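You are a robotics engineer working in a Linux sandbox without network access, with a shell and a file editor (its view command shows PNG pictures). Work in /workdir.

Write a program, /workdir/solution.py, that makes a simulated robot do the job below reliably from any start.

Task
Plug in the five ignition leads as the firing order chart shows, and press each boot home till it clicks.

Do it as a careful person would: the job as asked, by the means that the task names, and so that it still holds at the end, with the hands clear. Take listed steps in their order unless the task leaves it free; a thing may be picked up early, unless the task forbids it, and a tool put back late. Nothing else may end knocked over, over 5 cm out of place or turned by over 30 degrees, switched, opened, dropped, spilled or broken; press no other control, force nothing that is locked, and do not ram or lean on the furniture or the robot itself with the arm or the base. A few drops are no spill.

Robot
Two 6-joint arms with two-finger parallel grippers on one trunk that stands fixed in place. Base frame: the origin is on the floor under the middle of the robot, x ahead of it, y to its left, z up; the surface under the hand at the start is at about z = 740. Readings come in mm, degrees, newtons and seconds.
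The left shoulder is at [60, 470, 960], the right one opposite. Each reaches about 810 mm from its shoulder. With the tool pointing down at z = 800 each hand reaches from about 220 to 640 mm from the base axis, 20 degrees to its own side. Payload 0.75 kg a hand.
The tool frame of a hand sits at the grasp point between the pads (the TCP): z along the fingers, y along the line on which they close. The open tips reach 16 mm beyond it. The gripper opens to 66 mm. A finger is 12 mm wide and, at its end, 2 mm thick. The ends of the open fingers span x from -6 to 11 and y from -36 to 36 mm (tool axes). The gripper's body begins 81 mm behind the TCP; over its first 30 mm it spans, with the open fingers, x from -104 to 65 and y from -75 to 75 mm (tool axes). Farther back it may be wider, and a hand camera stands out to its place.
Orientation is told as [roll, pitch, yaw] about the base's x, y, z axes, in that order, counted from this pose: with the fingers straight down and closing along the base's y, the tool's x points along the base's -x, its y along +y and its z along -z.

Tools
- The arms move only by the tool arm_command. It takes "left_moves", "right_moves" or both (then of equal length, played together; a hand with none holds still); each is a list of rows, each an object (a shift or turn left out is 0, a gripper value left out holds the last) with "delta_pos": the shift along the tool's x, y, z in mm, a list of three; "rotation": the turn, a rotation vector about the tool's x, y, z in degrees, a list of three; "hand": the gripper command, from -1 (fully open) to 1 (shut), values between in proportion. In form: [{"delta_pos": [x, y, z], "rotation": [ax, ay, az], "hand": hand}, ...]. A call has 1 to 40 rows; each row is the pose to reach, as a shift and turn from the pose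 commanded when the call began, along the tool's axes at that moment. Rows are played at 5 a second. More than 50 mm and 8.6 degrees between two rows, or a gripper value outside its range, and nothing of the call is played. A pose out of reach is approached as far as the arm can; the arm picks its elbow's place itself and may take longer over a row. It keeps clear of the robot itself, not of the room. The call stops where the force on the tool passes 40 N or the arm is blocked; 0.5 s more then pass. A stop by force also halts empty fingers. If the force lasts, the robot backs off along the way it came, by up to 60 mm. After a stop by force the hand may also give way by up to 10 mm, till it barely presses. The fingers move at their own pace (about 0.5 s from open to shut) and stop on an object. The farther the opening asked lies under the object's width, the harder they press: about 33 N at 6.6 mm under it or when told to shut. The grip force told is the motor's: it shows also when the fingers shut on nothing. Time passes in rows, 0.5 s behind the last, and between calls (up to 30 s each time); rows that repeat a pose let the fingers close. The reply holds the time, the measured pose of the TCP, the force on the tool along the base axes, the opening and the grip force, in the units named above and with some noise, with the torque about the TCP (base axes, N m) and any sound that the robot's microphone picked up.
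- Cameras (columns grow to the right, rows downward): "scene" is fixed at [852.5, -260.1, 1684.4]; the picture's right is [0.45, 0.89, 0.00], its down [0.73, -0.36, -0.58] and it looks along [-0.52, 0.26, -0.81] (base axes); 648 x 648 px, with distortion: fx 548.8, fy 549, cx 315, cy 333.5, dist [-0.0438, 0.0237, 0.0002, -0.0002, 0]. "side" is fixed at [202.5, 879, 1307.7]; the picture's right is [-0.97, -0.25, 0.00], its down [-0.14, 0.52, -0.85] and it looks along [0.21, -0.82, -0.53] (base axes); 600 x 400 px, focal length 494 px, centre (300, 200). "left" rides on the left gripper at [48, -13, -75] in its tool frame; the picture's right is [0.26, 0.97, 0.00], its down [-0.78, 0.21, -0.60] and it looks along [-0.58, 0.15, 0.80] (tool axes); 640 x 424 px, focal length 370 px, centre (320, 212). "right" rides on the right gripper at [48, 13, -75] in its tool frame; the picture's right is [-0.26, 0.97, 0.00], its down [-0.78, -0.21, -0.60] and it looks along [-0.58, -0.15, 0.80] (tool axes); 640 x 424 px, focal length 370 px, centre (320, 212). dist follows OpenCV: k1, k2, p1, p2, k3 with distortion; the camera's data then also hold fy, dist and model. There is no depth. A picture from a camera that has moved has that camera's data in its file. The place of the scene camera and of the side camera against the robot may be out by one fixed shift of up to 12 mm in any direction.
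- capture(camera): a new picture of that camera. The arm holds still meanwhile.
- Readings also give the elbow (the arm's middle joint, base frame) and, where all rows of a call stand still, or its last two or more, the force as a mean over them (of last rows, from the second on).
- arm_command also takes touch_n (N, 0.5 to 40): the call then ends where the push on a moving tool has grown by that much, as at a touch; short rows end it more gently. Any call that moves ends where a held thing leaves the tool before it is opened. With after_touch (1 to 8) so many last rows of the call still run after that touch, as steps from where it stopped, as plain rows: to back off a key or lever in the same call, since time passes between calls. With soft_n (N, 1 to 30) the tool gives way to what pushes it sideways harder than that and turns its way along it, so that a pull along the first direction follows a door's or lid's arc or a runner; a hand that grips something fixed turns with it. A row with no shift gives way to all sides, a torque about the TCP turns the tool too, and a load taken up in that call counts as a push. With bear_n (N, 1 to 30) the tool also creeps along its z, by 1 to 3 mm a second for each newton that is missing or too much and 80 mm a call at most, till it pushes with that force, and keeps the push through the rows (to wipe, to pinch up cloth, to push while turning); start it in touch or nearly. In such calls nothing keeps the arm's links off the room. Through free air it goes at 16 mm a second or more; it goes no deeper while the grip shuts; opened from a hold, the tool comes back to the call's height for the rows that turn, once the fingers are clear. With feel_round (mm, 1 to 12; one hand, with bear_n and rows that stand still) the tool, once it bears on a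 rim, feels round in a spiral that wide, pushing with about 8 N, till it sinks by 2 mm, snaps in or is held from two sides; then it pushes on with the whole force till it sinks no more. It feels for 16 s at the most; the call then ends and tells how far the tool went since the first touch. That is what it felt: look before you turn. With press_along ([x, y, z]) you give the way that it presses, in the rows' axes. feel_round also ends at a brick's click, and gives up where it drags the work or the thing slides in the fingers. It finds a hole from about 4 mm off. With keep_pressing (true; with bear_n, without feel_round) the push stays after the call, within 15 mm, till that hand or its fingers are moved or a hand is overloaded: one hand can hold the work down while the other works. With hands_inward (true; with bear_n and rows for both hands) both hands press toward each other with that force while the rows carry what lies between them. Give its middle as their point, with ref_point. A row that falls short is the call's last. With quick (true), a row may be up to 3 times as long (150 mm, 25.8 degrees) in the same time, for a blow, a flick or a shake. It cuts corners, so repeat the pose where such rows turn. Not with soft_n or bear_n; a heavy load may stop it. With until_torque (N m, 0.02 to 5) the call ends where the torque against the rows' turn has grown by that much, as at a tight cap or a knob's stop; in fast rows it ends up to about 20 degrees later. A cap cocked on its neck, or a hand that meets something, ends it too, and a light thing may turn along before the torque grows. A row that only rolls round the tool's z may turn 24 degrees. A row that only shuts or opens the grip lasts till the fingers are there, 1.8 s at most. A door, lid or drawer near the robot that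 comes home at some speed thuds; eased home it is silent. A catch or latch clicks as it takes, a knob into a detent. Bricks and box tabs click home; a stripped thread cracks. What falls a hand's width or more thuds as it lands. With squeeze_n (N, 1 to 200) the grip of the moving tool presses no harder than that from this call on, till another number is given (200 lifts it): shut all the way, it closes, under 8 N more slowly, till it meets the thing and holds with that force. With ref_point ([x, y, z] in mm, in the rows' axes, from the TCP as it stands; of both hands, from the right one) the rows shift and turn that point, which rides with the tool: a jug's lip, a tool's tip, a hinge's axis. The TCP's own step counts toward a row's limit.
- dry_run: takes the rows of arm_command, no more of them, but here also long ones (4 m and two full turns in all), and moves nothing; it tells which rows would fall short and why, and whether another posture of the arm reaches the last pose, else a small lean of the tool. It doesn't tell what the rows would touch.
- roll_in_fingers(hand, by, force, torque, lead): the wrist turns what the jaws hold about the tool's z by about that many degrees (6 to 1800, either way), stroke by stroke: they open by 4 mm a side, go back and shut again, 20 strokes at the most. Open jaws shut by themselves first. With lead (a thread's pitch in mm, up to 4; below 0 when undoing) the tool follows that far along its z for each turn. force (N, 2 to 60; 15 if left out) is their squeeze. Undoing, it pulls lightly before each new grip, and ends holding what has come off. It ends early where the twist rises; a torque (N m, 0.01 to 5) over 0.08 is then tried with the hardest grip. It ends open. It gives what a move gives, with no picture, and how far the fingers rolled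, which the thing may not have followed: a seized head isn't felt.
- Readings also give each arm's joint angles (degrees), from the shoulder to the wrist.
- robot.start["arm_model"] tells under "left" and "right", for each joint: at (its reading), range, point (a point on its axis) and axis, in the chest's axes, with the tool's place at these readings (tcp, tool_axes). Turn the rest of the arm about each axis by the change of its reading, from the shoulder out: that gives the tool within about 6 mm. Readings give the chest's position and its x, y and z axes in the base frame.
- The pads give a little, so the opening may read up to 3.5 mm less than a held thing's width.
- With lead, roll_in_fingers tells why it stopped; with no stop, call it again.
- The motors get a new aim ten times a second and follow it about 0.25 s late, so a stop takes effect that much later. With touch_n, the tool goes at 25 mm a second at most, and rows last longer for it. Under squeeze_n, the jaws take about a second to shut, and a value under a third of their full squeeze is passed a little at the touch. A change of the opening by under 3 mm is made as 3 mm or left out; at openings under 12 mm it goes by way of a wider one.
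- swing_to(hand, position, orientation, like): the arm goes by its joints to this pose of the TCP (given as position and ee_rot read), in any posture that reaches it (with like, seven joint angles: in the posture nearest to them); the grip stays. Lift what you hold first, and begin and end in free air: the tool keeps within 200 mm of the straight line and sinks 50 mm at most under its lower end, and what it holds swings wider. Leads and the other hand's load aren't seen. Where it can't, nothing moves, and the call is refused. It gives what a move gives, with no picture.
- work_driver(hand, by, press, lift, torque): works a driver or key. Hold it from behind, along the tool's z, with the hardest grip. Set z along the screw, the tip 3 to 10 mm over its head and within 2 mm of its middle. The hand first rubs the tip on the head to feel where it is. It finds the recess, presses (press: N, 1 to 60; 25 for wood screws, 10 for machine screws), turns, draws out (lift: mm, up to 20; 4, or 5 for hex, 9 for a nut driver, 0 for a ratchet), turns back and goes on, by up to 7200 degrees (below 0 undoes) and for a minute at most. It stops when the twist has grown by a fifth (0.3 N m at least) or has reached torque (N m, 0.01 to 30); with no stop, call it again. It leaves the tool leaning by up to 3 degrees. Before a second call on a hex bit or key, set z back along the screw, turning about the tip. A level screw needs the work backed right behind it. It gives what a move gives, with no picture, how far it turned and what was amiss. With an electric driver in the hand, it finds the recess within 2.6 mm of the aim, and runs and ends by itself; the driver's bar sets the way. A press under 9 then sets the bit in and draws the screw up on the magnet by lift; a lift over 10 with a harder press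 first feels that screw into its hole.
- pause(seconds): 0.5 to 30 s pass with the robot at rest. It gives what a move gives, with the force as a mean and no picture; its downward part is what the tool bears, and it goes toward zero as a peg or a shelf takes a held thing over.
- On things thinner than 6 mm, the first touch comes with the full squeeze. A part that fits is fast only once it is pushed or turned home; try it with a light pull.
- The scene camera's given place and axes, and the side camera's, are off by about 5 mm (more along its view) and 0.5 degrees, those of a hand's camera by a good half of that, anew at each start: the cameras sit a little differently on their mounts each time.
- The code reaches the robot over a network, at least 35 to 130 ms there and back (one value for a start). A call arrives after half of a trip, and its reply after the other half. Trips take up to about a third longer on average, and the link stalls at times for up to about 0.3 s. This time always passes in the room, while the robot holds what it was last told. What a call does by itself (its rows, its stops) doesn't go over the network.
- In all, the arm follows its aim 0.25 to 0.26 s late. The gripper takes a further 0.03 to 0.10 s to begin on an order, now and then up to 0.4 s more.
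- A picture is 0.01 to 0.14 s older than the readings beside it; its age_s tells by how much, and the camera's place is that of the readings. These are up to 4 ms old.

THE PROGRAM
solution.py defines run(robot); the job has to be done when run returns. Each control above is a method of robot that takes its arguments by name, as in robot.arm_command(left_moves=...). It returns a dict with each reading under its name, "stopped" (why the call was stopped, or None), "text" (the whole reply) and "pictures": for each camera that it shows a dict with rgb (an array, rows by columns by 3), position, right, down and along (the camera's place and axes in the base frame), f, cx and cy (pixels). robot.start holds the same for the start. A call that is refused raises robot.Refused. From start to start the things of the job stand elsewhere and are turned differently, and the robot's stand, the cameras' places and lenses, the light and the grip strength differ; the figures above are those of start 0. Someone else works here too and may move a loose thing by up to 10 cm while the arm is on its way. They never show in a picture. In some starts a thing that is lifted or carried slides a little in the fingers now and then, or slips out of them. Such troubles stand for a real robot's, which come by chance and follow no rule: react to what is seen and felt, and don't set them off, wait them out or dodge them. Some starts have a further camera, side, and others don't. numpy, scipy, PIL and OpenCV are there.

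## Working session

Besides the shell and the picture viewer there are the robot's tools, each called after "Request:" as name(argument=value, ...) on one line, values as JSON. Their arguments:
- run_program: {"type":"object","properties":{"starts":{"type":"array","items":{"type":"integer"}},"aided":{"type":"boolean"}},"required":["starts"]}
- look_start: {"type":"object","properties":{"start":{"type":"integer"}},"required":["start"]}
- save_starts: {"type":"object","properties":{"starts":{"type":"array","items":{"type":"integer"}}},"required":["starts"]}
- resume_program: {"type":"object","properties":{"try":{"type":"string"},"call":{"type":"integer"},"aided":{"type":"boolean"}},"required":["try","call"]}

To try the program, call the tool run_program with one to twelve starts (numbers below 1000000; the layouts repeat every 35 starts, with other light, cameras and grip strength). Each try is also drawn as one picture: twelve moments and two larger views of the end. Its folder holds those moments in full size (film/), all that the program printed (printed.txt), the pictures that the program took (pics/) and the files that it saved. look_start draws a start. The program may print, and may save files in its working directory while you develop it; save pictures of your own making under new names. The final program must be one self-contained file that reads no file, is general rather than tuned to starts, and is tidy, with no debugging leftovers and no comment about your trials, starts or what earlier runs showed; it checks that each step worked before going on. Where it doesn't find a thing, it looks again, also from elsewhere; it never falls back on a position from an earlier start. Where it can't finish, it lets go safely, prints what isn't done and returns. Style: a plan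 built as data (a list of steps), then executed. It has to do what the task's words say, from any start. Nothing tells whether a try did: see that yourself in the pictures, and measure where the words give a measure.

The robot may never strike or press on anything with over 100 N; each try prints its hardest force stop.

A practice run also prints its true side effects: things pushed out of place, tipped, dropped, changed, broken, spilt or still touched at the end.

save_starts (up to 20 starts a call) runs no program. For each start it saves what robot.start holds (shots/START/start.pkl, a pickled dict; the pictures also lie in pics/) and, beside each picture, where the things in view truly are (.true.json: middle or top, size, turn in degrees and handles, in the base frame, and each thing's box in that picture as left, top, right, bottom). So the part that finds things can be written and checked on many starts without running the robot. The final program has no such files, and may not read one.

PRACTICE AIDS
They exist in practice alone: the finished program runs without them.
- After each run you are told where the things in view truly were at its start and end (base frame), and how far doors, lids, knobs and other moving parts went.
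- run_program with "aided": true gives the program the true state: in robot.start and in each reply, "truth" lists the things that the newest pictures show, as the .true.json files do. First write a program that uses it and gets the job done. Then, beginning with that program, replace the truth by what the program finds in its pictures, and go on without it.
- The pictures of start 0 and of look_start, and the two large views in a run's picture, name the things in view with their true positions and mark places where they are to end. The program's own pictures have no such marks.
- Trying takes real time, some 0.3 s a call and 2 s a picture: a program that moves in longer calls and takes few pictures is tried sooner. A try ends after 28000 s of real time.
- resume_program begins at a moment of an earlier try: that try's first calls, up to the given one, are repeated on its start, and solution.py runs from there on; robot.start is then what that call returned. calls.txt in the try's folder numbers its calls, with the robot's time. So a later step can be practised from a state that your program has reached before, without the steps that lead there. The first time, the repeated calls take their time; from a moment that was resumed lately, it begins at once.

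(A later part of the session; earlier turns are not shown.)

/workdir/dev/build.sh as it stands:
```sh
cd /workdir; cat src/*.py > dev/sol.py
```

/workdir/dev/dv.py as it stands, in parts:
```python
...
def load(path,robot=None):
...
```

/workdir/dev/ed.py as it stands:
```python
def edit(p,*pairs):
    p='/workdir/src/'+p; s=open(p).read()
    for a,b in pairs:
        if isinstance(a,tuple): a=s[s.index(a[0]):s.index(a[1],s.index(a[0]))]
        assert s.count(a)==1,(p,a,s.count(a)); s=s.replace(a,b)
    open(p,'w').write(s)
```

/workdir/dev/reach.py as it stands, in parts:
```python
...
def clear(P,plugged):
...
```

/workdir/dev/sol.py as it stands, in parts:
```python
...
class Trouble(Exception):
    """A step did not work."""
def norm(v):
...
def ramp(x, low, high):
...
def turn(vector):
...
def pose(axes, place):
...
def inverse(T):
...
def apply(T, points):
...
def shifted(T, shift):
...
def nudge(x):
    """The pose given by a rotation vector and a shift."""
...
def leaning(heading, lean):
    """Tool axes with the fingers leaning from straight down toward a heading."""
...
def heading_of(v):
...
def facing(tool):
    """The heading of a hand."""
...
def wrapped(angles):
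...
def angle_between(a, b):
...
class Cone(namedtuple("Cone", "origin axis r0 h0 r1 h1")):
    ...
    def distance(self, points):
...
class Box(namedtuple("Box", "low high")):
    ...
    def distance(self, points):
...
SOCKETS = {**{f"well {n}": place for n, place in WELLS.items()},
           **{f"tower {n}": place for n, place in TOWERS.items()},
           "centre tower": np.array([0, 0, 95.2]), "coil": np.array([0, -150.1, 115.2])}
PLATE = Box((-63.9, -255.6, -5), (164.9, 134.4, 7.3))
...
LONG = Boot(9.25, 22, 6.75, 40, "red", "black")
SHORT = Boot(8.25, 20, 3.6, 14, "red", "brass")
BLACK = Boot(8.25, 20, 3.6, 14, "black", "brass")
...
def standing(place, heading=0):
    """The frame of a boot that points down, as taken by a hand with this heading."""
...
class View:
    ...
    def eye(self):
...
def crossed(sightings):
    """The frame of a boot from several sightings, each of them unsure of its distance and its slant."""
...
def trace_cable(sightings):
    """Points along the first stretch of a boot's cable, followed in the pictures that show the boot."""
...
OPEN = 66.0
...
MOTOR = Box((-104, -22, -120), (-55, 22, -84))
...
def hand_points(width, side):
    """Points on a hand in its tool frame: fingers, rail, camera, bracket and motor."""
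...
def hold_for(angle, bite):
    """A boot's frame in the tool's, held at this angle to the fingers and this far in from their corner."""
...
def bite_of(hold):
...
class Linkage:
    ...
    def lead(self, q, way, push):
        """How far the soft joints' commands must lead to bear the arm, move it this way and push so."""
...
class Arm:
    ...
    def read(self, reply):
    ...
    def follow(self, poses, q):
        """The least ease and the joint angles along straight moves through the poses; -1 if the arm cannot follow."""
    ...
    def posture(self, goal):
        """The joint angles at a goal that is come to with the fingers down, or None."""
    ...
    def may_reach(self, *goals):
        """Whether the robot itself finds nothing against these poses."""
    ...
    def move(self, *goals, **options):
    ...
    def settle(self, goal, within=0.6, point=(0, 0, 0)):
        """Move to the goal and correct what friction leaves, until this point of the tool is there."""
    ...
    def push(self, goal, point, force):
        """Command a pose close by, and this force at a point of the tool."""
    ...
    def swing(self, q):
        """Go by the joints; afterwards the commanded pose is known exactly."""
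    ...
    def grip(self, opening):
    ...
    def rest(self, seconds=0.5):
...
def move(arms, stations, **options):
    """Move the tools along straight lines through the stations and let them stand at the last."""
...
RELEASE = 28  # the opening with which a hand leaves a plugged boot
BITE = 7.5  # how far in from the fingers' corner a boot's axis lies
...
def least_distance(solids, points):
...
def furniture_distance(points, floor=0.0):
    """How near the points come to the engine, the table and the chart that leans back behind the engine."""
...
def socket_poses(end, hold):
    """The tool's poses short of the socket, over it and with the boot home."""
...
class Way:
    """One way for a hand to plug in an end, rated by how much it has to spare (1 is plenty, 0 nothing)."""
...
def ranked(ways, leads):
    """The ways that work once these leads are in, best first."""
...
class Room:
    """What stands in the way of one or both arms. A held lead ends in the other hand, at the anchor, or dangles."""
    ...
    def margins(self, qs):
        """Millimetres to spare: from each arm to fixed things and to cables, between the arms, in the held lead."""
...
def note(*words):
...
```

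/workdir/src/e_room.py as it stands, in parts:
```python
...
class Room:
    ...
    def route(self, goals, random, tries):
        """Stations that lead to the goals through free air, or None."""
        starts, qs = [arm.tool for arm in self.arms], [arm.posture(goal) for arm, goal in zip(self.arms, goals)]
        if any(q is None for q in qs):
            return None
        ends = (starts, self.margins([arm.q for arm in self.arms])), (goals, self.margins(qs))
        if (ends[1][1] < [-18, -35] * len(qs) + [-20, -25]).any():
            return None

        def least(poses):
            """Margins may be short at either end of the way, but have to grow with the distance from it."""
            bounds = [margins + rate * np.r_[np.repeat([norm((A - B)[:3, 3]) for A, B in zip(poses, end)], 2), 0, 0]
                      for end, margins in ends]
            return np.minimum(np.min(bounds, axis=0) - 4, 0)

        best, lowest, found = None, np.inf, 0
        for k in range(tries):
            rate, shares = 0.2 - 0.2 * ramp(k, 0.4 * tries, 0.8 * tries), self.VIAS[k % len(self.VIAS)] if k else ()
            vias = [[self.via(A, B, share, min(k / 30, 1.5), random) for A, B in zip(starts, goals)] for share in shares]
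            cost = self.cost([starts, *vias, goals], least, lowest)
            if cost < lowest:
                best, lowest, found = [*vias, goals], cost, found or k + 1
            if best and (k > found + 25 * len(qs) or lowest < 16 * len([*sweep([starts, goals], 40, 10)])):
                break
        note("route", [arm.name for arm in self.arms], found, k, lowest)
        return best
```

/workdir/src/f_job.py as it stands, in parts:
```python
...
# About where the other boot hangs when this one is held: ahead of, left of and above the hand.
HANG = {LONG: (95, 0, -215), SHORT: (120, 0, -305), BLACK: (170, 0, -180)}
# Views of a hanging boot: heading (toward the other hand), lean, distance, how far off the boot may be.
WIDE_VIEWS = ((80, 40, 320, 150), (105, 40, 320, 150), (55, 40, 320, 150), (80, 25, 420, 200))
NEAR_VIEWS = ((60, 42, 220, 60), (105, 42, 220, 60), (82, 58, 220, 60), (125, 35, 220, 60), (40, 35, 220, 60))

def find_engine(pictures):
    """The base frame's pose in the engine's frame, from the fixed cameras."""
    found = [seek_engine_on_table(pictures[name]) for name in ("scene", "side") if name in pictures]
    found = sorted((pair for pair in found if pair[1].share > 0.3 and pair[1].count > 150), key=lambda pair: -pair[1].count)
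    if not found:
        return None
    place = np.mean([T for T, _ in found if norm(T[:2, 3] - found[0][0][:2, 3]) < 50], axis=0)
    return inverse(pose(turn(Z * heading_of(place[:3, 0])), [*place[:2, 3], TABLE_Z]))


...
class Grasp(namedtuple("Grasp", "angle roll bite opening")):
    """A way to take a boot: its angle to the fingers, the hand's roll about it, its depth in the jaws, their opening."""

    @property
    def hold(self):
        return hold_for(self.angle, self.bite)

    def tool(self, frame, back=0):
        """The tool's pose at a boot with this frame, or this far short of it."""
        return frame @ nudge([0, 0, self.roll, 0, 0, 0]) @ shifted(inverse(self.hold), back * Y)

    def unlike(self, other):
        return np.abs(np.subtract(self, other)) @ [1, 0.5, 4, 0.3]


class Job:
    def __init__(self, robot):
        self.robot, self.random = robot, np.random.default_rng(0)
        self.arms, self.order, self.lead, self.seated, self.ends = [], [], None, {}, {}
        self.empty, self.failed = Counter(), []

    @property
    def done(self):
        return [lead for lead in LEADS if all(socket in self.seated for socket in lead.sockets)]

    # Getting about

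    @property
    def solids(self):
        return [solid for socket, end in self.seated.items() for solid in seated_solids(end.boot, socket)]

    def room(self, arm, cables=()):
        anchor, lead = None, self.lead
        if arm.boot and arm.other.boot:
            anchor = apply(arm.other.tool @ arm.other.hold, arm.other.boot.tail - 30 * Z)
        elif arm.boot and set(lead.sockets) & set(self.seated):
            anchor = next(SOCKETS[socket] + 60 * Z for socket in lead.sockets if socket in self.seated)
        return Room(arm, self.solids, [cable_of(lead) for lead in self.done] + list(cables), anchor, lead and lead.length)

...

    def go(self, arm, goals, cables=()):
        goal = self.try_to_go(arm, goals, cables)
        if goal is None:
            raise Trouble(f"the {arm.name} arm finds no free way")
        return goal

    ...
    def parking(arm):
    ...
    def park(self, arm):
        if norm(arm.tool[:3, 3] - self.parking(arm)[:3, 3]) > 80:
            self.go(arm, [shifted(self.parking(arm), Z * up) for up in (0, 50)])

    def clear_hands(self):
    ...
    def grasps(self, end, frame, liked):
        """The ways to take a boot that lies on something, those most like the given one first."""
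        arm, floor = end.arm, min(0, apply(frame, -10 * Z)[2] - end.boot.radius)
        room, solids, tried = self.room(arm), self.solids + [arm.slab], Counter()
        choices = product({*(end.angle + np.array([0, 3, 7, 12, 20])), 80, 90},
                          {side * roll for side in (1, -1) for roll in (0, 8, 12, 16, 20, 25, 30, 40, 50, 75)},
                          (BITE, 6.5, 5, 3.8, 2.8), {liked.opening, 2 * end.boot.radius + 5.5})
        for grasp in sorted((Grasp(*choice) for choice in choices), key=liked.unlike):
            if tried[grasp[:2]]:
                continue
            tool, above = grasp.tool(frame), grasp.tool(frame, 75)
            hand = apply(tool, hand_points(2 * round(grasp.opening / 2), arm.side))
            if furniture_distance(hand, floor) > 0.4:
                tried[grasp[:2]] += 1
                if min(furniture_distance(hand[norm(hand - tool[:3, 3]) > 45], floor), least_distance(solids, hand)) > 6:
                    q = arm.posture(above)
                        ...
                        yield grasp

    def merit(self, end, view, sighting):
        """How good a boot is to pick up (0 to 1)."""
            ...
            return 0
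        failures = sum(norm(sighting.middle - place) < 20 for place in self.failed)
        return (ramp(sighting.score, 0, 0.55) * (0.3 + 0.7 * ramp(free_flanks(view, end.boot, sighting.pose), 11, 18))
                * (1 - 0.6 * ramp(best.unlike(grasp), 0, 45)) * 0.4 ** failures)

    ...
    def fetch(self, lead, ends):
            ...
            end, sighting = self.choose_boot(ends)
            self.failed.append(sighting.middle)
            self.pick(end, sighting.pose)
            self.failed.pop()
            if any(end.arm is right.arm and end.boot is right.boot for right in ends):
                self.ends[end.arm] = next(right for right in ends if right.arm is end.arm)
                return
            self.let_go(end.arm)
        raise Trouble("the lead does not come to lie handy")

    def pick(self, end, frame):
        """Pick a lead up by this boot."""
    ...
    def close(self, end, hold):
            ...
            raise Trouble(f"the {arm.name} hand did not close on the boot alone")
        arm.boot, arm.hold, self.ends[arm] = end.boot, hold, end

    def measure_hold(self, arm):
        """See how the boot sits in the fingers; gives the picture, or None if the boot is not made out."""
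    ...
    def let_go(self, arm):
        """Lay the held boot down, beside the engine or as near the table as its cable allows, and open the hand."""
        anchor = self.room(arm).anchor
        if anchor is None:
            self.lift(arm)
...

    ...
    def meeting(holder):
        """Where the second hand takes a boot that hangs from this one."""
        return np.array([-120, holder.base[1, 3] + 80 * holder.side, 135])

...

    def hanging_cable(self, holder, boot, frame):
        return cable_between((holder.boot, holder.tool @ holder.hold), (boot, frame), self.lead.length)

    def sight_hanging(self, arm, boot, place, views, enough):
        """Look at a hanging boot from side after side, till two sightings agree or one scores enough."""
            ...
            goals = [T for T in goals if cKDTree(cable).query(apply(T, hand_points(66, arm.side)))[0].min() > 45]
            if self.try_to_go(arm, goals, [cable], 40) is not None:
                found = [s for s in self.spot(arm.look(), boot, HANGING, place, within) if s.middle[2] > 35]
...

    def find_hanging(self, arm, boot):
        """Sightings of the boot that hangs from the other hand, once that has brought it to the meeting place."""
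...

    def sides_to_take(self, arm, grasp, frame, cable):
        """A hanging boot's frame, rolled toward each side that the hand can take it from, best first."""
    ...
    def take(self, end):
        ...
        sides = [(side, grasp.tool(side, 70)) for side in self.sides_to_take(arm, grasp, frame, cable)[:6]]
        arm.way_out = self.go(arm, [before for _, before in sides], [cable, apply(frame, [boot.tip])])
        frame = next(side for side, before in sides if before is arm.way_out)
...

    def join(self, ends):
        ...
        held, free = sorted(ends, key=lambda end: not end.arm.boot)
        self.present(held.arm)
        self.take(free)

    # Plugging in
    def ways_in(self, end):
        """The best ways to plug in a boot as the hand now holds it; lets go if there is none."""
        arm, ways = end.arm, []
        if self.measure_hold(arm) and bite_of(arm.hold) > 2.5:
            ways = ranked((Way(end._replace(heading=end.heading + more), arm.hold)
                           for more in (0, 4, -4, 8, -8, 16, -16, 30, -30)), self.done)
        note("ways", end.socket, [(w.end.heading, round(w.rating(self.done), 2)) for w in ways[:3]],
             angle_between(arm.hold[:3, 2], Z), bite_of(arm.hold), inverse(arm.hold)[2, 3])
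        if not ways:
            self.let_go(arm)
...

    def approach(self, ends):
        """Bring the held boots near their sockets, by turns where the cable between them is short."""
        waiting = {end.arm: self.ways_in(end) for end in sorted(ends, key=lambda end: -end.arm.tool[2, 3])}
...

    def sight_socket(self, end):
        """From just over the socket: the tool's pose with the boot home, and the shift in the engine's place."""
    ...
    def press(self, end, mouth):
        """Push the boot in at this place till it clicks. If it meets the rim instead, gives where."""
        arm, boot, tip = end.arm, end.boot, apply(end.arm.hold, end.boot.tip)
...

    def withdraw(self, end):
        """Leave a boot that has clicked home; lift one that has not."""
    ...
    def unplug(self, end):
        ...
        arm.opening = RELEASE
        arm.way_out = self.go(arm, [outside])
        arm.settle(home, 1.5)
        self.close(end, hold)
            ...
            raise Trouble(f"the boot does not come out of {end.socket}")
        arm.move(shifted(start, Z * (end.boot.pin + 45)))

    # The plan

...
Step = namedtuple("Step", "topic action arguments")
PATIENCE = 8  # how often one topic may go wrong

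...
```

View /workdir/v/a.png

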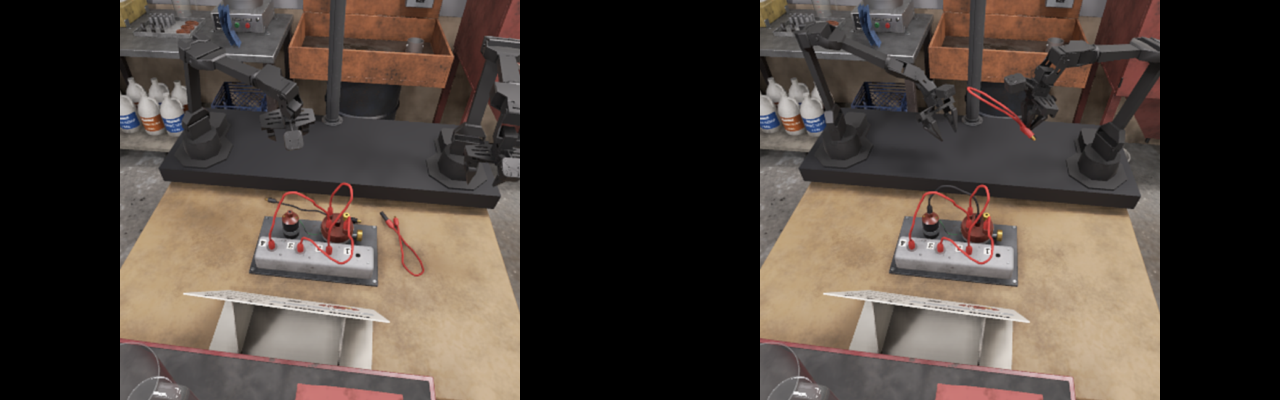

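```bash
cd /workdir/dev; cat > /tmp/e5.py <<'E'
from ed import edit
edit('f_job.py',
('''HANG = {LONG: (95, 0, -215), SHORT: (120, 0, -305), BLACK: (170, 0, -180)}''',
 '''HANG = {LONG: (90, 0, -215), SHORT: (105, 0, -305), BLACK: (180, 0, -175)}'''),
('''        self.empty, self.failed = Counter(), []
''','''        self.empty, self.failed, self.joins = Counter(), [], 0
'''),
(('    def room(self, arm, cables=()):','    def go(self, arm'),
'''    @property
    def anchor(self):
        """Where a lead that is plugged in at one end is fast."""
        sockets = self.lead.sockets if self.lead else ()
        return next((SOCKETS[socket] + 60 * Z for socket in sockets if socket in self.seated), None)

    def room(self, arms, cables=()):
        return Room(arms, self.solids, [*map(arch_of, self.done), *cables], self.anchor, self.lead and self.lead.length)

    def travel(self, arms, choices, cables=(), tries=120, **options):
        """Go through free air to the first choice (a goal for each arm) that can be reached; gives it, or None."""
        room = self.room(arms, cables)
        for goals in choices:
            route = room.route(goals, self.random, tries)
            if route:
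                for arm in arms:
                    arm.way_out = None
                move(arms, route, **options)
                for arm in arms:
                    if not arm.in_step:
                        arm.swing(arm.aim)
                return goals
        return None

    def try_to_go(self, arm, goals, cables=(), **options):
        reached = self.travel([arm], ([goal] for goal in goals), cables, **options)
        return reached and reached[0]

'''),
('''    def go(self, arm, goals, cables=()):
        goal = self.try_to_go(arm, goals, cables)
''','''    def go(self, arm, goals, cables=(), **options):
        goal = self.try_to_go(arm, goals, cables, **options)
'''),
('''            self.go(arm, [shifted(self.parking(arm), Z * up) for up in (0, 50)])
''','''            among_leads = self.seated and PLATE.distance(arm.tool[:3, 3] * [1, 1, 0]) < 30
            self.go(arm, [shifted(self.parking(arm), Z * up) for up in (0, 50)], **(WARILY if among_leads else {}))
'''),
('''

def find_engine(''','''WARILY = {"touch_n": 15}  # stops a hand that has caught a lead before that is pulled out


def find_engine('''),
# grasps
('''        room, solids, tried = self.room(arm), self.solids + [arm.slab], Counter()
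''','''        room, solids, tried = self.room([arm]), self.solids + [arm.slab], set()
        # The robot keeps away from its own slab by a margin that is not known exactly.
        nearer = -X * (3, 6, 0)[self.failures_at(apply(frame, -10 * Z)) % 3]
'''),
(('            if tried[grasp[:2]]:','    def merit('),
'''            if grasp[:2] in tried:
                continue
            tool, above = grasp.tool(frame), grasp.tool(frame, 75)
            hand = apply(tool, hand_points(2 * round(grasp.opening / 2), arm.side))
            if furniture_distance(hand, floor) > 0.4:
                tried.add(grasp[:2])
                if min(furniture_distance(hand[norm(hand - tool[:3, 3]) > 45], floor), least_distance(solids, hand)) > 6:
                    ease, path = arm.follow([above, tool], arm.posture(above))
                    if ease > 0 and room.margins(path[:1]).min() > -15 and arm.may_reach(above, shifted(tool, nearer)):
                        yield grasp

    def failures_at(self, place):
        return sum(norm(place - other) < 20 for other in self.failed)

'''),
('''        failures = sum(norm(sighting.middle - place) < 20 for place in self.failed)
''',''),
('0.4 ** failures)','0.4 ** self.failures_at(sighting.middle))'),
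('''            self.failed.append(sighting.middle)
            self.pick(end, sighting.pose)
            self.failed.pop()
''','''            try:
                self.pick(end, sighting.pose)
            except Trouble:
                self.failed.append(sighting.middle)
                raise
'''),
('''        arm.boot, arm.hold, self.ends[arm] = end.boot, hold, end
''','''        arm.boot, arm.hold, self.ends[arm], self.joins = end.boot, hold, end, 0
'''),
('''        anchor = self.room(arm).anchor
''','''        anchor = arm.other.tool[:3, 3] if arm.other.boot else self.anchor
'''),
(('        return np.array([-120, holder.base','    def hanging_cable('),
'''        return np.array([-120, holder.base[1, 3] + 20 * holder.side, 135])

    def lift(self, arm):
        """Raise the held lead till it hangs free."""
        if arm.tool[2, 3] < 300:
            self.try_to_go(arm, (shifted(arm.tool, Z * up) for up in (290, 220, 150)), tries=1)
            self.try_to_go(arm, (pose(leaning(facing(arm.tool), lean), [*arm.tool[:2, 3], 380]) for lean in (15, 30, 45)))

    def shake(self, arm):
        """Tip the hand every way, so that a boot that is caught on it drops free."""
        start = shifted(arm.tool, 50 * Z)
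        for tip in (-50 * Y, 65 * X, -65 * X, 50 * Y):
            self.try_to_go(arm, (pose(start[:3, :3] @ turn(share * tip), start[:3, 3]) for share in (1, 0.7, 0.4)), tries=1)

    def present(self, arm, lean):
        """Hold the lead up so that its other boot hangs about at the meeting place."""
        lean += max(angle_between(arm.hold[:3, 2], Z) - 60, 0)
        self.go(arm, (pose(leaning(heading, lean + more), self.meeting(arm) - turn(Z * heading) @ HANG[arm.boot])
                      for more in (0, 10, 20) for heading in -arm.side * np.array([55, 70, 85])))
        arm.rest(1)

'''),
('self.try_to_go(arm, goals, [cable], 40)','self.try_to_go(arm, goals, [cable], tries=40)'),
(('    def find_hanging(','        arm.way_out = self.go(arm, [before'),
'''    def sides_to_take(self, arm, grasp, sightings, motion):
        """Rate the sides from which to take a hanging boot once its lead has made this motion; the best come first."""
        frame, cable, held = motion @ crossed(sightings), apply(motion, trace_cable(sightings)), motion @ arm.other.tool
        room, holding, rated = self.room([arm, arm.other]), arm.other.posture(held), []
        for roll in range(0, 360, 10) if holding is not None else ():
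            rolled = frame @ nudge([0, 0, roll, 0, 0, 0])
            before, tool = grasp.tool(rolled, 70), grasp.tool(rolled)
            ease, path = arm.follow([before, tool], arm.posture(before))
            if ease > 0:
                fixed, arches, holder, _, apart, _ = np.min([room.margins([q, holding]) for q in (path[0], path[-1])], 0)
                # The gripper's motor would push a cable aside that bows toward it.
                rubs = sum(MOTOR.distance(apply(inverse(grasp.tool(rolled, back)), cable)).min() < 5
                           for back in range(-10, 71, 5))
                behind = abs(wrapped(heading_of(held[:3, 3] - tool[:3, 3]) - facing(tool)))
                spare = min(ease / 25, min(fixed, holder, apart) / 25 + 0.6, 1)
                if spare > 0:
                    rated.append((spare - 0.08 * rubs - 0.5 * ramp(behind, 90, 150) - 0.5 * ramp(-arches, 0, 35)
                                  - abs(facing(tool) + 75 * arm.side) / 400, rolled))
        rated.sort(key=lambda side: -side[0])
        note("sides", round(heading_of(motion[:3, 0])), [(round(o[0], 2), round(heading_of(-o[1][:3, 1]))) for o in rated[:4]])
        return rated

    def bring_round(self, arm, boot, grasp):
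        """Have the other hand shift and turn the lead till its hanging boot is handy; gives sightings and sides."""
        holder, meeting = arm.other, self.meeting(arm.other)
        sightings = self.sight_hanging(arm, boot, meeting, WIDE_VIEWS, 0.45)
        for enough in (0.55, 0.3, 0):
            if not sightings:
                raise Trouble("the hanging boot is not to be seen")
            place, held, rated = apply(crossed(sightings), -10 * Z), holder.tool, []
            note("hang offset", turn(-Z * facing(held)) @ (place - held[:3, 3]))
            for yaw in (0, 20, -20, 40, -40, 60, -60):
                motion = pose(turn(Z * yaw), meeting - turn(Z * yaw) @ place)
                rated += [(rating - abs(yaw) / 500, motion @ held)
                          for rating, _ in self.sides_to_take(arm, grasp, sightings, motion)[:1]]
                if rated and rated[-1][0] > 0.8:
                    break
            self.try_to_go(holder, [goal for _, goal in sorted(rated, key=lambda choice: -choice[0])], tries=30)
            holder.rest(1.5)
            sightings = self.sight_hanging(arm, boot, apply(holder.tool @ inverse(held), place), NEAR_VIEWS, np.inf)
            sides = self.sides_to_take(arm, grasp, sightings, np.eye(4)) if len(sightings) == 2 else []
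            if sides and sides[0][0] > enough:
                return sightings, [side for _, side in sides[:6]]
        raise Trouble("the hanging boot does not come handy")

    def take(self, end):
        """Take the boot that hangs from the other hand."""
        arm, boot, grasp = end.arm, end.boot, Grasp(max(end.angle, 53), 0, BITE + 1.5, 50)
        arm.opening = OPEN
        sightings, sides = self.bring_round(arm, boot, grasp)
        sides, arm.opening = [(side, grasp.tool(side, 70)) for side in sides], grasp.opening
        frame = crossed(sightings)
        cables = [self.hanging_cable(arm.other, boot, frame), trace_cable(sightings), apply(frame, [boot.tip])]
'''),
('[before for _, before in sides], [cable, apply(frame, [boot.tip])])','[before for _, before in sides], cables)'),
('''        self.present(held.arm)
        self.take(free)
''','''        self.joins += 1
        if self.joins > 3:
            self.let_go(held.arm)
            raise Trouble("the lead has to be picked up anew")
        self.lift(held.arm)
        if self.joins > 1:
            self.shake(held.arm)
        self.present(held.arm, (15, 0, 35)[self.joins - 1])
        self.take(free)
'''),
(('        arm, ways = end.arm, []\n        if self.measure_hold','        note("ways"'),
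'''        arm, ways = end.arm, []
        steepest = 67 if arm.other.boot else 180  # a boot that the other hand can hold up again is not kept askew
        if self.measure_hold(arm) and bite_of(arm.hold) > 2.5 and angle_between(arm.hold[:3, 2], Z) < steepest:
            for stop_short in (0, 20) if end.boot is LONG else (0,):
                ways = ways or ranked((Way(end._replace(heading=end.heading + more, stop_short=stop_short), arm.hold)
                                       for more in (0, 4, -4, 8, -8, 16, -16, 30, -30)), self.done)
'''),
('[(w.end.heading, round(w.rating(self.done), 2)) for w in ways[:3]]','[(w.end.heading, w.end.stop_short, round(w.rating(self.done), 2)) for w in ways[:3]]'),
(('        """Bring the held boots near their sockets, by','    def sight_socket('),
'''        """Bring the held boots near their sockets."""
        ends = sorted(ends, key=lambda end: -end.arm.tool[2, 3])
        arms, options = [end.arm for end in ends], WARILY if self.done else {}
        for ways in list(product(*map(self.ways_in, ends)))[::len(ends) * 3 - 2]:
            if self.travel(arms, [[socket_poses(way.end, way.end.arm.hold)[0] for way in ways]], tries=300, **options):
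                self.ends.update({way.end.arm: way.end for way in ways})
                return
        if len(arms) == 2:
            self.let_go(arms[0])
        raise Trouble("the boots cannot be brought to their sockets")

'''),
(('        """Push the boot in at this place till','    def withdraw('),
'''        """Push the boot in at this place till it clicks or goes no deeper; gives where its tip has got to."""
        arm, boot, tip = end.arm, end.boot, apply(end.arm.hold, end.boot.tip)
        over = standing(mouth + Z * boot.pin, end.heading) @ inverse(arm.hold)
        if apply(arm.tool, tip)[2] > mouth[2]:
            arm.settle(shifted(over, 4 * Z), 0.7, tip)
        force, depth = 1, (mouth - apply(arm.tool, tip))[2]
        while "snap" not in arm.heard:
            if force > 42 or force > 9 and depth < 0.6 or force > 17 and depth < 2.5:
                break
            if end.stop_short and depth > boot.pin - end.stop_short - 3:
                return self.press(self.regrip(end, mouth - Z * depth), mouth)
            arm.push(shifted(over, -Z * min(depth + 4, boot.pin + 1)), tip, -force * Z)
            before, depth = depth, (mouth - apply(arm.tool, tip))[2]
            note(f"   push {force}", apply(arm.tool, tip) - mouth, arm.force)
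            force += 4 * (depth < before + 1.5)
        return apply(arm.tool, tip)

    def regrip(self, askew, tip):
        """Take a boot that stands half way in its socket anew, as it was planned to be held."""
        end = next(end for _, ends in self.order for end in ends if end.socket == askew.socket)
        hold = hold_for(end.angle, BITE)
        end.arm.grip(RELEASE)
        end.arm.way_out = end.arm.tool @ nudge([0, 0, 0, 0, 0, -50])
        end.arm.settle(standing(tip + Z * end.boot.pin, end.heading) @ inverse(hold), 1)
        self.close(end, hold)
        return end

    def plug(self, arm):
        """Plug in the boot that this hand holds; after a miss, try the likeliest place that is left."""
        end, misses = self.ends[arm], []
        ahead, socket = turn(Z * end.heading), SOCKETS[end.socket]
        offsets = np.mgrid[-6:6.1:0.5, -4:4.1:0.5, 0:1].reshape(3, -1).T
        offsets = offsets[np.argsort(norm(offsets * [1, 1.4, 0]))] @ ahead.T
        arm.heard = ""
        try:
            for _ in range(8):
                mouth = socket + self.sight_socket(end) - 1.0 * ahead[:, 0]
                offset = next((c for c in offsets if all(norm((c - miss)[:2]) > 2.2 for miss in misses)), offsets[0])
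                stop = self.press(end, mouth + offset) - mouth
                note("pressed", end.socket, offset, stop, ahead.T @ stop, arm.heard)
                if "snap" in arm.heard:
                    return
                if stop[2] < -7:
                    raise Trouble(f"the boot does not click in {end.socket}")
                arm.move(shifted(arm.tool, Z * (8 - stop[2])))
                misses.append(stop)
            raise Trouble(f"the boot does not find {end.socket}")
        finally:
            self.withdraw(self.ends[arm])

'''),
('''        arm.move(shifted(start, Z * (end.boot.pin + 45)))
''','''        arm.move(shifted(start, Z * (end.boot.pin + 45)))
        self.try_to_go(arm, (shifted(start, Z * up) for up in (460, 390, 320)), **WARILY)
'''),
('''        arm.way_out = self.go(arm, [outside])
''','''        arm.way_out = self.go(arm, [outside], **WARILY)
'''),
('PATIENCE = 8 ','PATIENCE = 12 '),
)
E
python3 /tmp/e5.py 2>&1 || (cp /tmp/e5.py . && python3 e5.py; rm e5.py); sh build.sh; python3 -c "import sol"
```

```text
Traceback (most recent call last):
  File "/tmp/e5.py", line 1, in <module>
    from ed import edit
ModuleNotFoundError: No module named 'ed'
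```

```bash
cd /workdir/dev; python3 - <<'E'
from ed import edit
edit('f_job.py',
('''        for ways in list(product(*map(self.ways_in, ends)))[::len(ends) * 3 - 2]:
''','''        for ways in zip(*((ways * 3)[:3] for ways in map(self.ways_in, ends))):
'''))
E
sh build.sh; cat > t18.py <<'E'
import sys,re,glob,time; from dv import *
out=[]
sol.note=lambda *w: out.append(fmt(w[1:])) if w[0]=='route' else None
Job.measure_hold=lambda s,a: True
def mv(arms,route,**o):
    out.append('via %d'%(len(route)-1))
    for a,T in zip(arms,route[-1]): a.q=a.posture(T); a.in_step=True
sol.move=mv
Job.let_go=lambda s,a: out.append('LETGO')
for d in sorted(glob.glob('/workdir/runs/'+sys.argv[1])):
    seen=set()
    for m in re.finditer(r'== (.*) approach call (\d+)',open(d+'/log.txt').read()):
        if m[1] in seen: continue
        seen.add(m[1]); job,=load(f'{d}/st/s{m[2]}.st'); job.joins=0; out.clear(); t=time.time()
        ends=[e for l,es in job.order if l.name==m[1] for e in es if e.arm.boot]
        try:
            job.approach(ends); out.append('%.0fs |'%(time.time()-t))
            for e in ends:
                e=job.ends[e.arm]; a=e.arm; a.q=a.posture(socket_poses(e,a.hold)[3]); a.boot=None; a.width=28; job.seated[e.socket]=e; job.park(a)
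        except Trouble as e: out.append(str(e))
        print(d[-2:],m[1],m[2],*out,'%.0fs'%(time.time()-t),flush=True)
E
(python3 t18.py '034_start4*' > /tmp/o1 &  python3 t18.py '034_start5*' > /tmp/o2; wait); cat /tmp/o1 /tmp/o2 | tr -d "'[]" 
```

```text
41 red lead 3 78 (right, left, 1, 0, 109.46) via 0 2s | (left, 1, 27, 147.21) via 0 (right, 1, 0, 147.95) via 0 2s
41 red lead 4 167 (right, left, 2, 53, 215.29) via 1 2s | (left, 3, 29, 179.38) via 1 (right, 1, 0, 132.04) via 0 2s
41 red lead 2 254 (left, right, 38, 89, 255.95) via 2 2s | (right, 1, 0, 164.42) via 0 (left, 1, 0, 148.27) via 0 3s
41 black lead 340 (right, left, 6, 57, 624.22) via 2 1s | (right, 1, 27, 392.91) via 1 (left, 1, 14, 159.63) via 1 2s
41 red lead 1 429 LETGO the boot sat badly in the left hand 0s
42 red lead 3 74 (right, left, 1, 0, 106.52) via 0 0s | (left, 1, 0, 144.56) via 0 (right, 1, 0, 136.34) via 0 0s
42 red lead 4 166 (right, left, 10, 61, 231.53) via 1 2s | (left, 1, 0, 183.76) via 0 (right, 1, 0, 130.33) via 0 2s
42 red lead 2 254 (left, right, 38, 89, 297.77) via 2 2s | (right, 1, 0, 144.94) via 0 (left, 1, 0, 170.19) via 0 2s
42 black lead 350 (right, left, 6, 57, 501.43) via 2 1s | (right, 1, 27, 343.10) via 0 (left, 1, 0, 161.51) via 0 1s
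42 red lead 1 455 LETGO the boot sat badly in the left hand 0s
43 red lead 3 75 (right, left, 2, 53, 233.40) via 1 2s | (left, 1, 0, 127.14) via 0 (right, 1, 0, 157.07) via 0 2s
43 red lead 4 173 (left, right, 2, 53, 208.93) via 1 2s | (left, 3, 29, 164.00) via 2 (right, 1, 0, 148.55) via 0 2s
43 red lead 2 398 LETGO the boot sat badly in the right hand 0s
43 red lead 1 1152 (right, left, 22, 73, 319.34) via 2 2s | (right, 1, 0, 187.90) via 0 (left, 1, 0, 137.86) via 0 2s
45 red lead 3 74 (right, left, 4, 55, 239.83) via 2 2s | (left, 1, 0, 148.91) via 0 (right, 1, 0, 132.20) via 0 2s
45 red lead 4 195 (left, right, 3, 54, 212.71) via 1 2s | (left, 3, 12, 180.03) via 2 (right, 1, 0, 135.66) via 0 2s
45 red lead 2 286 (left, right, 9, 60, 297.06) via 2 2s | (right, 1, 0, 162.32) via 0 (left, 1, 0, 144.90) via 0 2s
45 black lead 573 LETGO the boot sat badly in the left hand 0s
45 red lead 1 709 (right, left, 66, 117, 306.03) via 1 1s | (right, 3, 4, 186.67) via 2 (left, 1, 0, 146.81) via 0 1s
50 red lead 3 74 (right, left, 1, 0, 107.32) via 0 2s | (left, 1, 0, 159.78) via 0 (right, 1, 0, 137.42) via 0 2s
50 red lead 2 269 (left, right, 54, 105, 325.86) via 3 2s | (right, 1, 0, 154.99) via 0 (left, 1, 0, 173.80) via 0 2s
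51 red lead 3 78 (right, left, 5, 56, 213.02) via 1 2s | (left, 1, 0, 134.95) via 0 (right, 1, 0, 139.12) via 0 2s
51 red lead 4 186 (left, right, 2, 53, 199.80) via 1 2s | (left, 3, 29, 185.83) via 1 (right, 1, 0, 138.55) via 0 2s
51 red lead 2 284 (right, left, 0, 299, inf) (right, left, 41, 92, 417.69) via 2 4s | (right, 1, 0, 165.54) via 0 (left, 1, 0, 156.95) via 0 4s
51 black lead 402 (right, left, 200, 251, 744.83) via 1 3s | (right, 1, 27, 408.95) via 0 (left, 1, 6, 157.36) via 1 4s
54 red lead 3 104 (right, left, 1, 0, 108.53) via 0 0s | (left, 1, 27, 147.53) via 0 (right, 1, 0, 147.86) via 0 1s
54 red lead 4 211 (left, right, 2, 53, 208.62) via 1 2s | (left, 1, 22, 174.92) via 1 (right, 1, 0, 136.04) via 0 2s
54 red lead 2 299 (left, right, 17, 68, 257.26) via 3 2s | (right, 1, 0, 153.18) via 0 (left, 1, 0, 148.51) via 0 2s
54 black lead 393 (right, left, 22, 73, 503.92) via 2 1s | (right, 1, 27, 377.29) via 1 (left, 1, 0, 155.75) via 0 2s
54 red lead 1 498 (right, left, 38, 89, 285.61) via 2 2s | (right, 1, 0, 202.20) via 0 (left, 1, 0, 136.64) via 0 2s
55 red lead 3 75 (right, left, 1, 0, 100.94) via 0 0s | (left, 1, 0, 140.74) via 0 (right, 1, 0, 147.99) via 0 0s
55 red lead 4 165 (right, left, 2, 53, 218.93) via 1 2s | (left, 3, 29, 167.82) via 1 (right, 1, 0, 142.93) via 0 2s
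55 red lead 2 276 (left, right, 38, 89, 249.45) via 2 3s | (right, 1, 0, 165.26) via 0 (left, 1, 0, 149.25) via 0 3s
55 black lead 446 LETGO the boot sat badly in the right hand 0s
55 red lead 1 758 LETGO the boot sat badly in the right hand 0s
```

```bash
cd /workdir/dev; python3 - <<'E'
from ed import edit
edit('e_room.py',('found + 25 * len(qs)','found + 60 * len(qs)'))
E
sh build.sh; cat ../solution.py
```

```text
import sys; sys.path.insert(0,'/workdir/dev')
from dv import *
def run(robot): full(robot)
```

Request:
run_program(starts=[50,51,43,55])

```text
start 50: the program ran to its end; ended at 1679 s after 837 calls; force stops 0; side effects: none; picture: runs/035_start50/film.png
truly, at the start (base frame, mm): red ignition lead middle [523.0, 265.0, 746.0]; red short boot middle [459.0, 364.0, 749.0], turned -139.0 degrees; red long boot middle [408.0, 338.0, 749.0], turned -117.0 degrees; red ignition lead middle [477.0, 202.0, 756.0]; red short boot middle [394.0, 211.0, 748.0], turned 53.0 degrees; red long boot middle [352.0, 176.0, 749.0], turned 57.0 degrees; red ignition lead middle [534.0, -265.0, 762.0]; red short boot middle [414.0, -254.0, 749.0], turned -96.0 degrees; red long boot middle [399.0, -276.0, 751.0], turned -83.0 degrees; red ignition lead middle [491.0, -342.0, 744.0]; red short boot middle [367.0, -379.0, 748.0], turned 115.0 degrees; red long boot middle [387.0, -427.0, 749.0], turned 114.0 degrees; black ignition lead middle [352.0, -67.0, 744.0]; black short boot middle [367.0, 90.0, 748.0], turned -5.0 degrees; black short boot middle [338.0, -223.0, 748.0], turned 174.0 degrees
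truly, at the end (base frame, mm): red ignition lead middle [523.0, 265.0, 747.0]; red short boot middle [459.0, 364.0, 749.0], turned -140.0 degrees; red long boot middle [408.0, 338.0, 749.0], turned -118.0 degrees; red ignition lead middle [479.0, 19.0, 921.0]; red short boot middle [422.0, 36.0, 843.0], turned -143.0 degrees; red long boot middle [558.0, 78.0, 811.0], turned 7.0 degrees; red ignition lead middle [534.0, -265.0, 762.0]; red short boot middle [414.0, -254.0, 749.0], turned -97.0 degrees; red long boot middle [399.0, -276.0, 751.0], turned -83.0 degrees; red ignition lead middle [526.0, -29.0, 953.0]; red short boot middle [474.0, 36.0, 843.0], turned 64.0 degrees; red long boot middle [558.0, -93.0, 811.0], turned 82.0 degrees; black ignition lead middle [456.0, -63.0, 931.0]; black short boot middle [448.0, 10.0, 843.0], turned -19.0 degrees; black short boot middle [448.0, -140.0, 863.0], turned 45.0 degrees

start 51: the program ran to its end; ended at 2922 s after 2977 calls; force stops 0; side effects: none; picture: runs/035_start51/film.png
truly, at the start (base frame, mm): red ignition lead middle [368.0, 333.0, 747.0]; red short boot middle [281.0, 428.0, 748.0], turned 46.0 degrees; red long boot middle [235.0, 378.0, 749.0], turned 53.0 degrees; red ignition lead middle [361.0, 310.0, 749.0]; red short boot middle [249.0, 259.0, 748.0], turned -79.0 degrees; red long boot middle [259.0, 229.0, 753.0], turned -18.0 degrees; red ignition lead middle [457.0, -245.0, 744.0]; red short boot middle [332.0, -223.0, 748.0], turned 92.0 degrees; red long boot middle [322.0, -276.0, 749.0], turned 92.0 degrees; red ignition lead middle [476.0, -497.0, 744.0]; red short boot middle [370.0, -427.0, 748.0], turned 68.0 degrees; red long boot middle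 [340.0, -471.0, 749.0], turned 68.0 degrees; black ignition lead middle [236.0, -35.0, 744.0]; black short boot middle [266.0, 119.0, 748.0], turned -11.0 degrees; black short boot middle [206.0, -189.0, 748.0], turned 169.0 degrees; firing order chart middle [678.0, -31.0, 873.0], turned -92.0 degrees
truly, at the end (base frame, mm): red ignition lead middle [448.0, -38.0, 942.0]; red short boot middle [374.0, 34.0, 843.0], turned 23.0 degrees; red long boot middle [458.0, -128.0, 811.0], turned 135.0 degrees; red ignition lead middle [388.0, 118.0, 941.0]; red short boot middle [322.0, 86.0, 843.0], turned -134.0 degrees; red long boot middle [458.0, 128.0, 811.0], turned -46.0 degrees; red ignition lead middle [432.0, 25.0, 952.0]; red short boot middle [374.0, 86.0, 843.0], turned 40.0 degrees; red long boot middle [458.0, -42.0, 811.0], turned 97.0 degrees; red ignition lead middle [390.0, 44.0, 947.0]; red short boot middle [322.0, 34.0, 843.0], turned -126.0 degrees; red long boot middle [458.0, 43.0, 812.0], turned -116.0 degrees; black ignition lead middle [236.0, -35.0, 744.0]; black short boot middle [266.0, 119.0, 748.0], turned -11.0 degrees; black short boot middle [206.0, -189.0, 748.0], turned 169.0 degrees

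start 43: the program ran to its end; ended at 785 s after 401 calls; force stops 0; side effects: none; picture: runs/035_start43/film.png
truly, at the start (base frame, mm): red ignition lead middle [455.0, 410.0, 746.0]; red short boot middle [367.0, 501.0, 748.0], turned 54.0 degrees; red long boot middle [328.0, 466.0, 749.0], turned 48.0 degrees; red ignition lead middle [444.0, 334.0, 745.0]; red short boot middle [318.0, 338.0, 748.0], turned 100.0 degrees; red long boot middle [315.0, 285.0, 749.0], turned 99.0 degrees; red ignition lead middle [462.0, -158.0, 747.0]; red short boot middle [331.0, -162.0, 748.0], turned 118.0 degrees; red long boot middle [347.0, -213.0, 749.0], turned 120.0 degrees; red ignition lead middle [375.0, -397.0, 744.0]; red short boot middle [275.0, -319.0, 748.0], turned 64.0 degrees; red long boot middle [242.0, -361.0, 749.0], turned 63.0 degrees; black ignition lead middle [223.0, 2.0, 744.0]; black short boot middle [201.0, 157.0, 748.0], turned 8.0 degrees; black short boot middle [245.0, -154.0, 748.0], turned -172.0 degrees; firing order chart middle [664.0, -43.0, 873.0], turned -88.0 degrees
truly, at the end (base frame, mm): red ignition lead middle [398.0, 356.0, 746.0]; red short boot middle [373.0, 470.0, 749.0], turned -161.0 degrees; red long boot middle [336.0, 478.0, 749.0], turned -146.0 degrees; red ignition lead middle [443.0, 13.0, 945.0]; red short boot middle [374.0, 84.0, 843.0], turned 30.0 degrees; red long boot middle [458.0, -78.0, 811.0], turned 131.0 degrees; red ignition lead middle [462.0, -158.0, 747.0]; red short boot middle [331.0, -162.0, 748.0], turned 118.0 degrees; red long boot middle [347.0, -213.0, 749.0], turned 120.0 degrees; red ignition lead middle [427.0, 73.0, 953.0]; red short boot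 middle [374.0, 136.0, 843.0], turned 55.0 degrees; red long boot middle [458.0, 7.0, 811.0], turned 97.0 degrees; black ignition lead middle [223.0, 2.0, 744.0]; black short boot middle [201.0, 157.0, 748.0], turned 8.0 degrees; black short boot middle [245.0, -154.0, 748.0], turned -172.0 degrees; firing order chart middle [664.0, -43.0, 873.0], turned -88.0 degrees

start 55: the program ran to its end; ended at 823 s after 532 calls; force stops 0; side effects: none; picture: runs/035_start55/film.png
truly, at the start (base frame, mm): red ignition lead middle [465.0, 444.0, 744.0]; red short boot middle [338.0, 436.0, 748.0], turned 105.0 degrees; red long boot middle [340.0, 383.0, 749.0], turned 105.0 degrees; red ignition lead middle [349.0, 299.0, 744.0]; red short boot middle [250.0, 373.0, 748.0], turned 60.0 degrees; red long boot middle [213.0, 334.0, 749.0], turned 60.0 degrees; red ignition lead middle [447.0, -185.0, 745.0]; red short boot middle [322.0, -159.0, 748.0], turned 91.0 degrees; red long boot middle [312.0, -217.0, 750.0], turned 82.0 degrees; red ignition lead middle [371.0, -256.0, 746.0]; red short boot middle [251.0, -294.0, 748.0], turned 120.0 degrees; red long boot middle [266.0, -345.0, 749.0], turned 119.0 degrees; black ignition lead middle [239.0, -45.0, 744.0]; black short boot middle [262.0, 110.0, 748.0], turned -8.0 degrees; black short boot middle [216.0, -201.0, 748.0], turned 171.0 degrees; firing order chart middle [614.0, 75.0, 873.0], turned -91.0 degrees
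truly, at the end (base frame, mm): red ignition lead middle [465.0, 444.0, 744.0]; red short boot middle [338.0, 436.0, 748.0], turned 105.0 degrees; red long boot middle [340.0, 383.0, 749.0], turned 105.0 degrees; red ignition lead middle [349.0, 299.0, 744.0]; red short boot middle [250.0, 373.0, 748.0], turned 60.0 degrees; red long boot middle [213.0, 334.0, 749.0], turned 60.0 degrees; red ignition lead middle [427.0, 4.0, 950.0]; red short boot middle [374.0, 84.0, 843.0], turned 48.0 degrees; red long boot middle [458.0, -78.0, 811.0], turned 88.0 degrees; red ignition lead middle [427.0, 72.0, 953.0]; red short boot middle [374.0, 136.0, 843.0], turned 42.0 degrees; red long boot middle [458.0, 7.0, 811.0], turned 97.0 degrees; black ignition lead middle [239.0, -45.0, 744.0]; black short boot middle [262.0, 110.0, 748.0], turned -8.0 degrees; black short boot middle [216.0, -201.0, 748.0], turned 171.0 degrees; firing order chart middle [614.0, 75.0, 873.0], turned -91.0 degrees
```

```bash
cd /workdir; for s in 50 51 43 55; do echo "--- $s"; grep -n '^[a-z][a-z 0-9]*: \|Traceback\|plugged\|thud\|pop\|let go' runs/035_start$s/log.txt | cut -c1-150 | awk -F: '{k=$0; sub(/^[0-9]*:/,"",k); if(k==p){n++} else {if(n)print "   x" n+1; print; n=0}; p=k}' | head -30; done
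```

```text
--- 50
134:let go [-121.03 178.73 47.03]
136:red lead 4: the boot sat badly in the left hand
173:red lead 4: the left hand did not close on the boot alone
   x3
254:let go [ -50.07 -401.79 27.23]
256:red lead 4: the lead has to be picked up anew
285:red lead 4: the left hand did not close on the boot alone
319:let go [-118.07 68.64 47.21]
321:red lead 4: the boot sat badly in the left hand
342:red lead 4: the left hand did not close on the boot alone
379:let go [-119.21 67.84 46.32]
381:red lead 4: the boot sat badly in the left hand
400:red lead 4: the left hand did not close on the boot alone
433:let go [-118.22 -240.71 91.11]
435:red lead 4: the boot sat badly in the right hand
494:let go [-119.55 187.48 44.73]
496:red lead 4: the boot sat badly in the left hand
502:let go [ -48.88 -400.98 26.82]
628:red lead 2: the right arm was stopped: stopped in row 1 (right hand): the force on the tool changed by as much as was asked; the commanded pose no
   x7
691:red lead 2: the right arm was stopped: stopped in row 9 (right hand): the force on the tool changed by as much as was asked; the commanded pose no
700:red lead 2: the right arm was stopped: stopped in row 1 (right hand): the force on the tool changed by as much as was asked; the commanded pose no
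   x4
731:let go [-121.17 242.81 89.25]
738:let go [ -49.12 -397.5 27.44]
783:red lead 1: the right arm was stopped: stopped in row 1 (right hand): the force on the tool changed by as much as was asked; the commanded pose no
   x4
864:Not plugged in: well 2, well 4, tower 4, tower 2
--- 51
130:red lead 4: the right hand did not close on the boot alone
152:red lead 4: the right arm was stopped: out of reach
181:let go [-122.21 -41.72 91.35]
183:  [205 arm_command] {'heard': 'thud'}
184:red lead 4: the boot sat badly in the right hand
264:black lead: the left arm was stopped: out of reach
267:the hands: the left arm was stopped: out of reach
292:black lead: the right arm was stopped: out of reach
382:black lead: the boot is no longer where it was
411:black lead: the right arm was stopped: stopped in row 1 (right hand): the force on the tool changed by as much as was asked; the commanded pose no
415:the hands: the right arm was stopped: stopped in row 1 (right hand): the force on the tool changed by as much as was asked; the commanded pose now
   x3
515:black lead: the boot is no longer where it was
542:black lead: the left arm was stopped: stopped in row 1 (left hand): the force on the tool changed by as much as was asked; the commanded pose now 
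546:the hands: the left arm was stopped: stopped in row 1 (left hand): the force on the tool changed by as much as was asked; the commanded pose now l
639:black lead: the right arm was stopped: out of reach
663:black lead: the left arm was stopped: stopped in row 1 (left hand): the force on the tool changed by as much as was asked; the commanded pose now 
667:the hands: the left arm was stopped: stopped in row 1 (left hand): the force on the tool changed by as much as was asked; the commanded pose now l
691:black lead: the left arm was stopped: stopped in row 1 (left hand): the force on the tool changed by as much as was asked; the commanded pose now 
782:black lead: the left arm was stopped: out of reach
875:black lead: the right arm was stopped: out of reach
   x2
1015:red lead 2: the right arm was stopped: stopped in row 3 (right hand): the force on the tool changed by as much as was asked; the commanded pose n
1024:red lead 2: the right arm was stopped: stopped in row 1 (right hand): the force on the tool changed by as much as was asked; the commanded pose n
   x2
1043:red lead 2: the boot has slid in the right hand
1051:let go [-119.09 -142.97 45.68]
1053:red lead 2: the boot sat badly in the right hand
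1219:Not plugged in: centre tower, coil
--- 43
185:black lead: the right arm was stopped: out of reach
   x2
260:black lead: the left arm was stopped: stopped in row 1 (left hand): the force on the tool changed by as much as was asked; the commanded pose now 
264:the hands: the left arm was stopped: stopped in row 1 (left hand): the force on the tool changed by as much as was asked; the commanded pose now l
   x10
389:black lead: the left arm was stopped: stopped in row 1 (left hand): the force on the tool changed by as much as was asked; the commanded pose now 
393:the hands: the left arm was stopped: stopped in row 1 (left hand): the force on the tool changed by as much as was asked; the commanded pose now l
   x2
398:Not plugged in: well 1, well 2, tower 1, tower 2, centre tower, coil
--- 55
185:black lead: the right arm was stopped: out of reach
202:black lead: there is no room to take the boot
   x2
249:black lead: the right arm was stopped: out of reach
299:black lead: the left arm was stopped: stopped in row 1 (left hand): the force on the tool changed by as much as was asked; the commanded pose now 
303:the hands: the left arm was stopped: stopped in row 1 (left hand): the force on the tool changed by as much as was asked; the commanded pose now l
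   x10
369:black lead: the left arm was stopped: stopped in row 1 (left hand): the force on the tool changed by as much as was asked; the commanded pose now 
373:the hands: the left arm was stopped: stopped in row 1 (left hand): the force on the tool changed by as much as was asked; the commanded pose now l
   x2
378:Not plugged in: well 1, well 2, tower 1, tower 2, centre tower, coil
```

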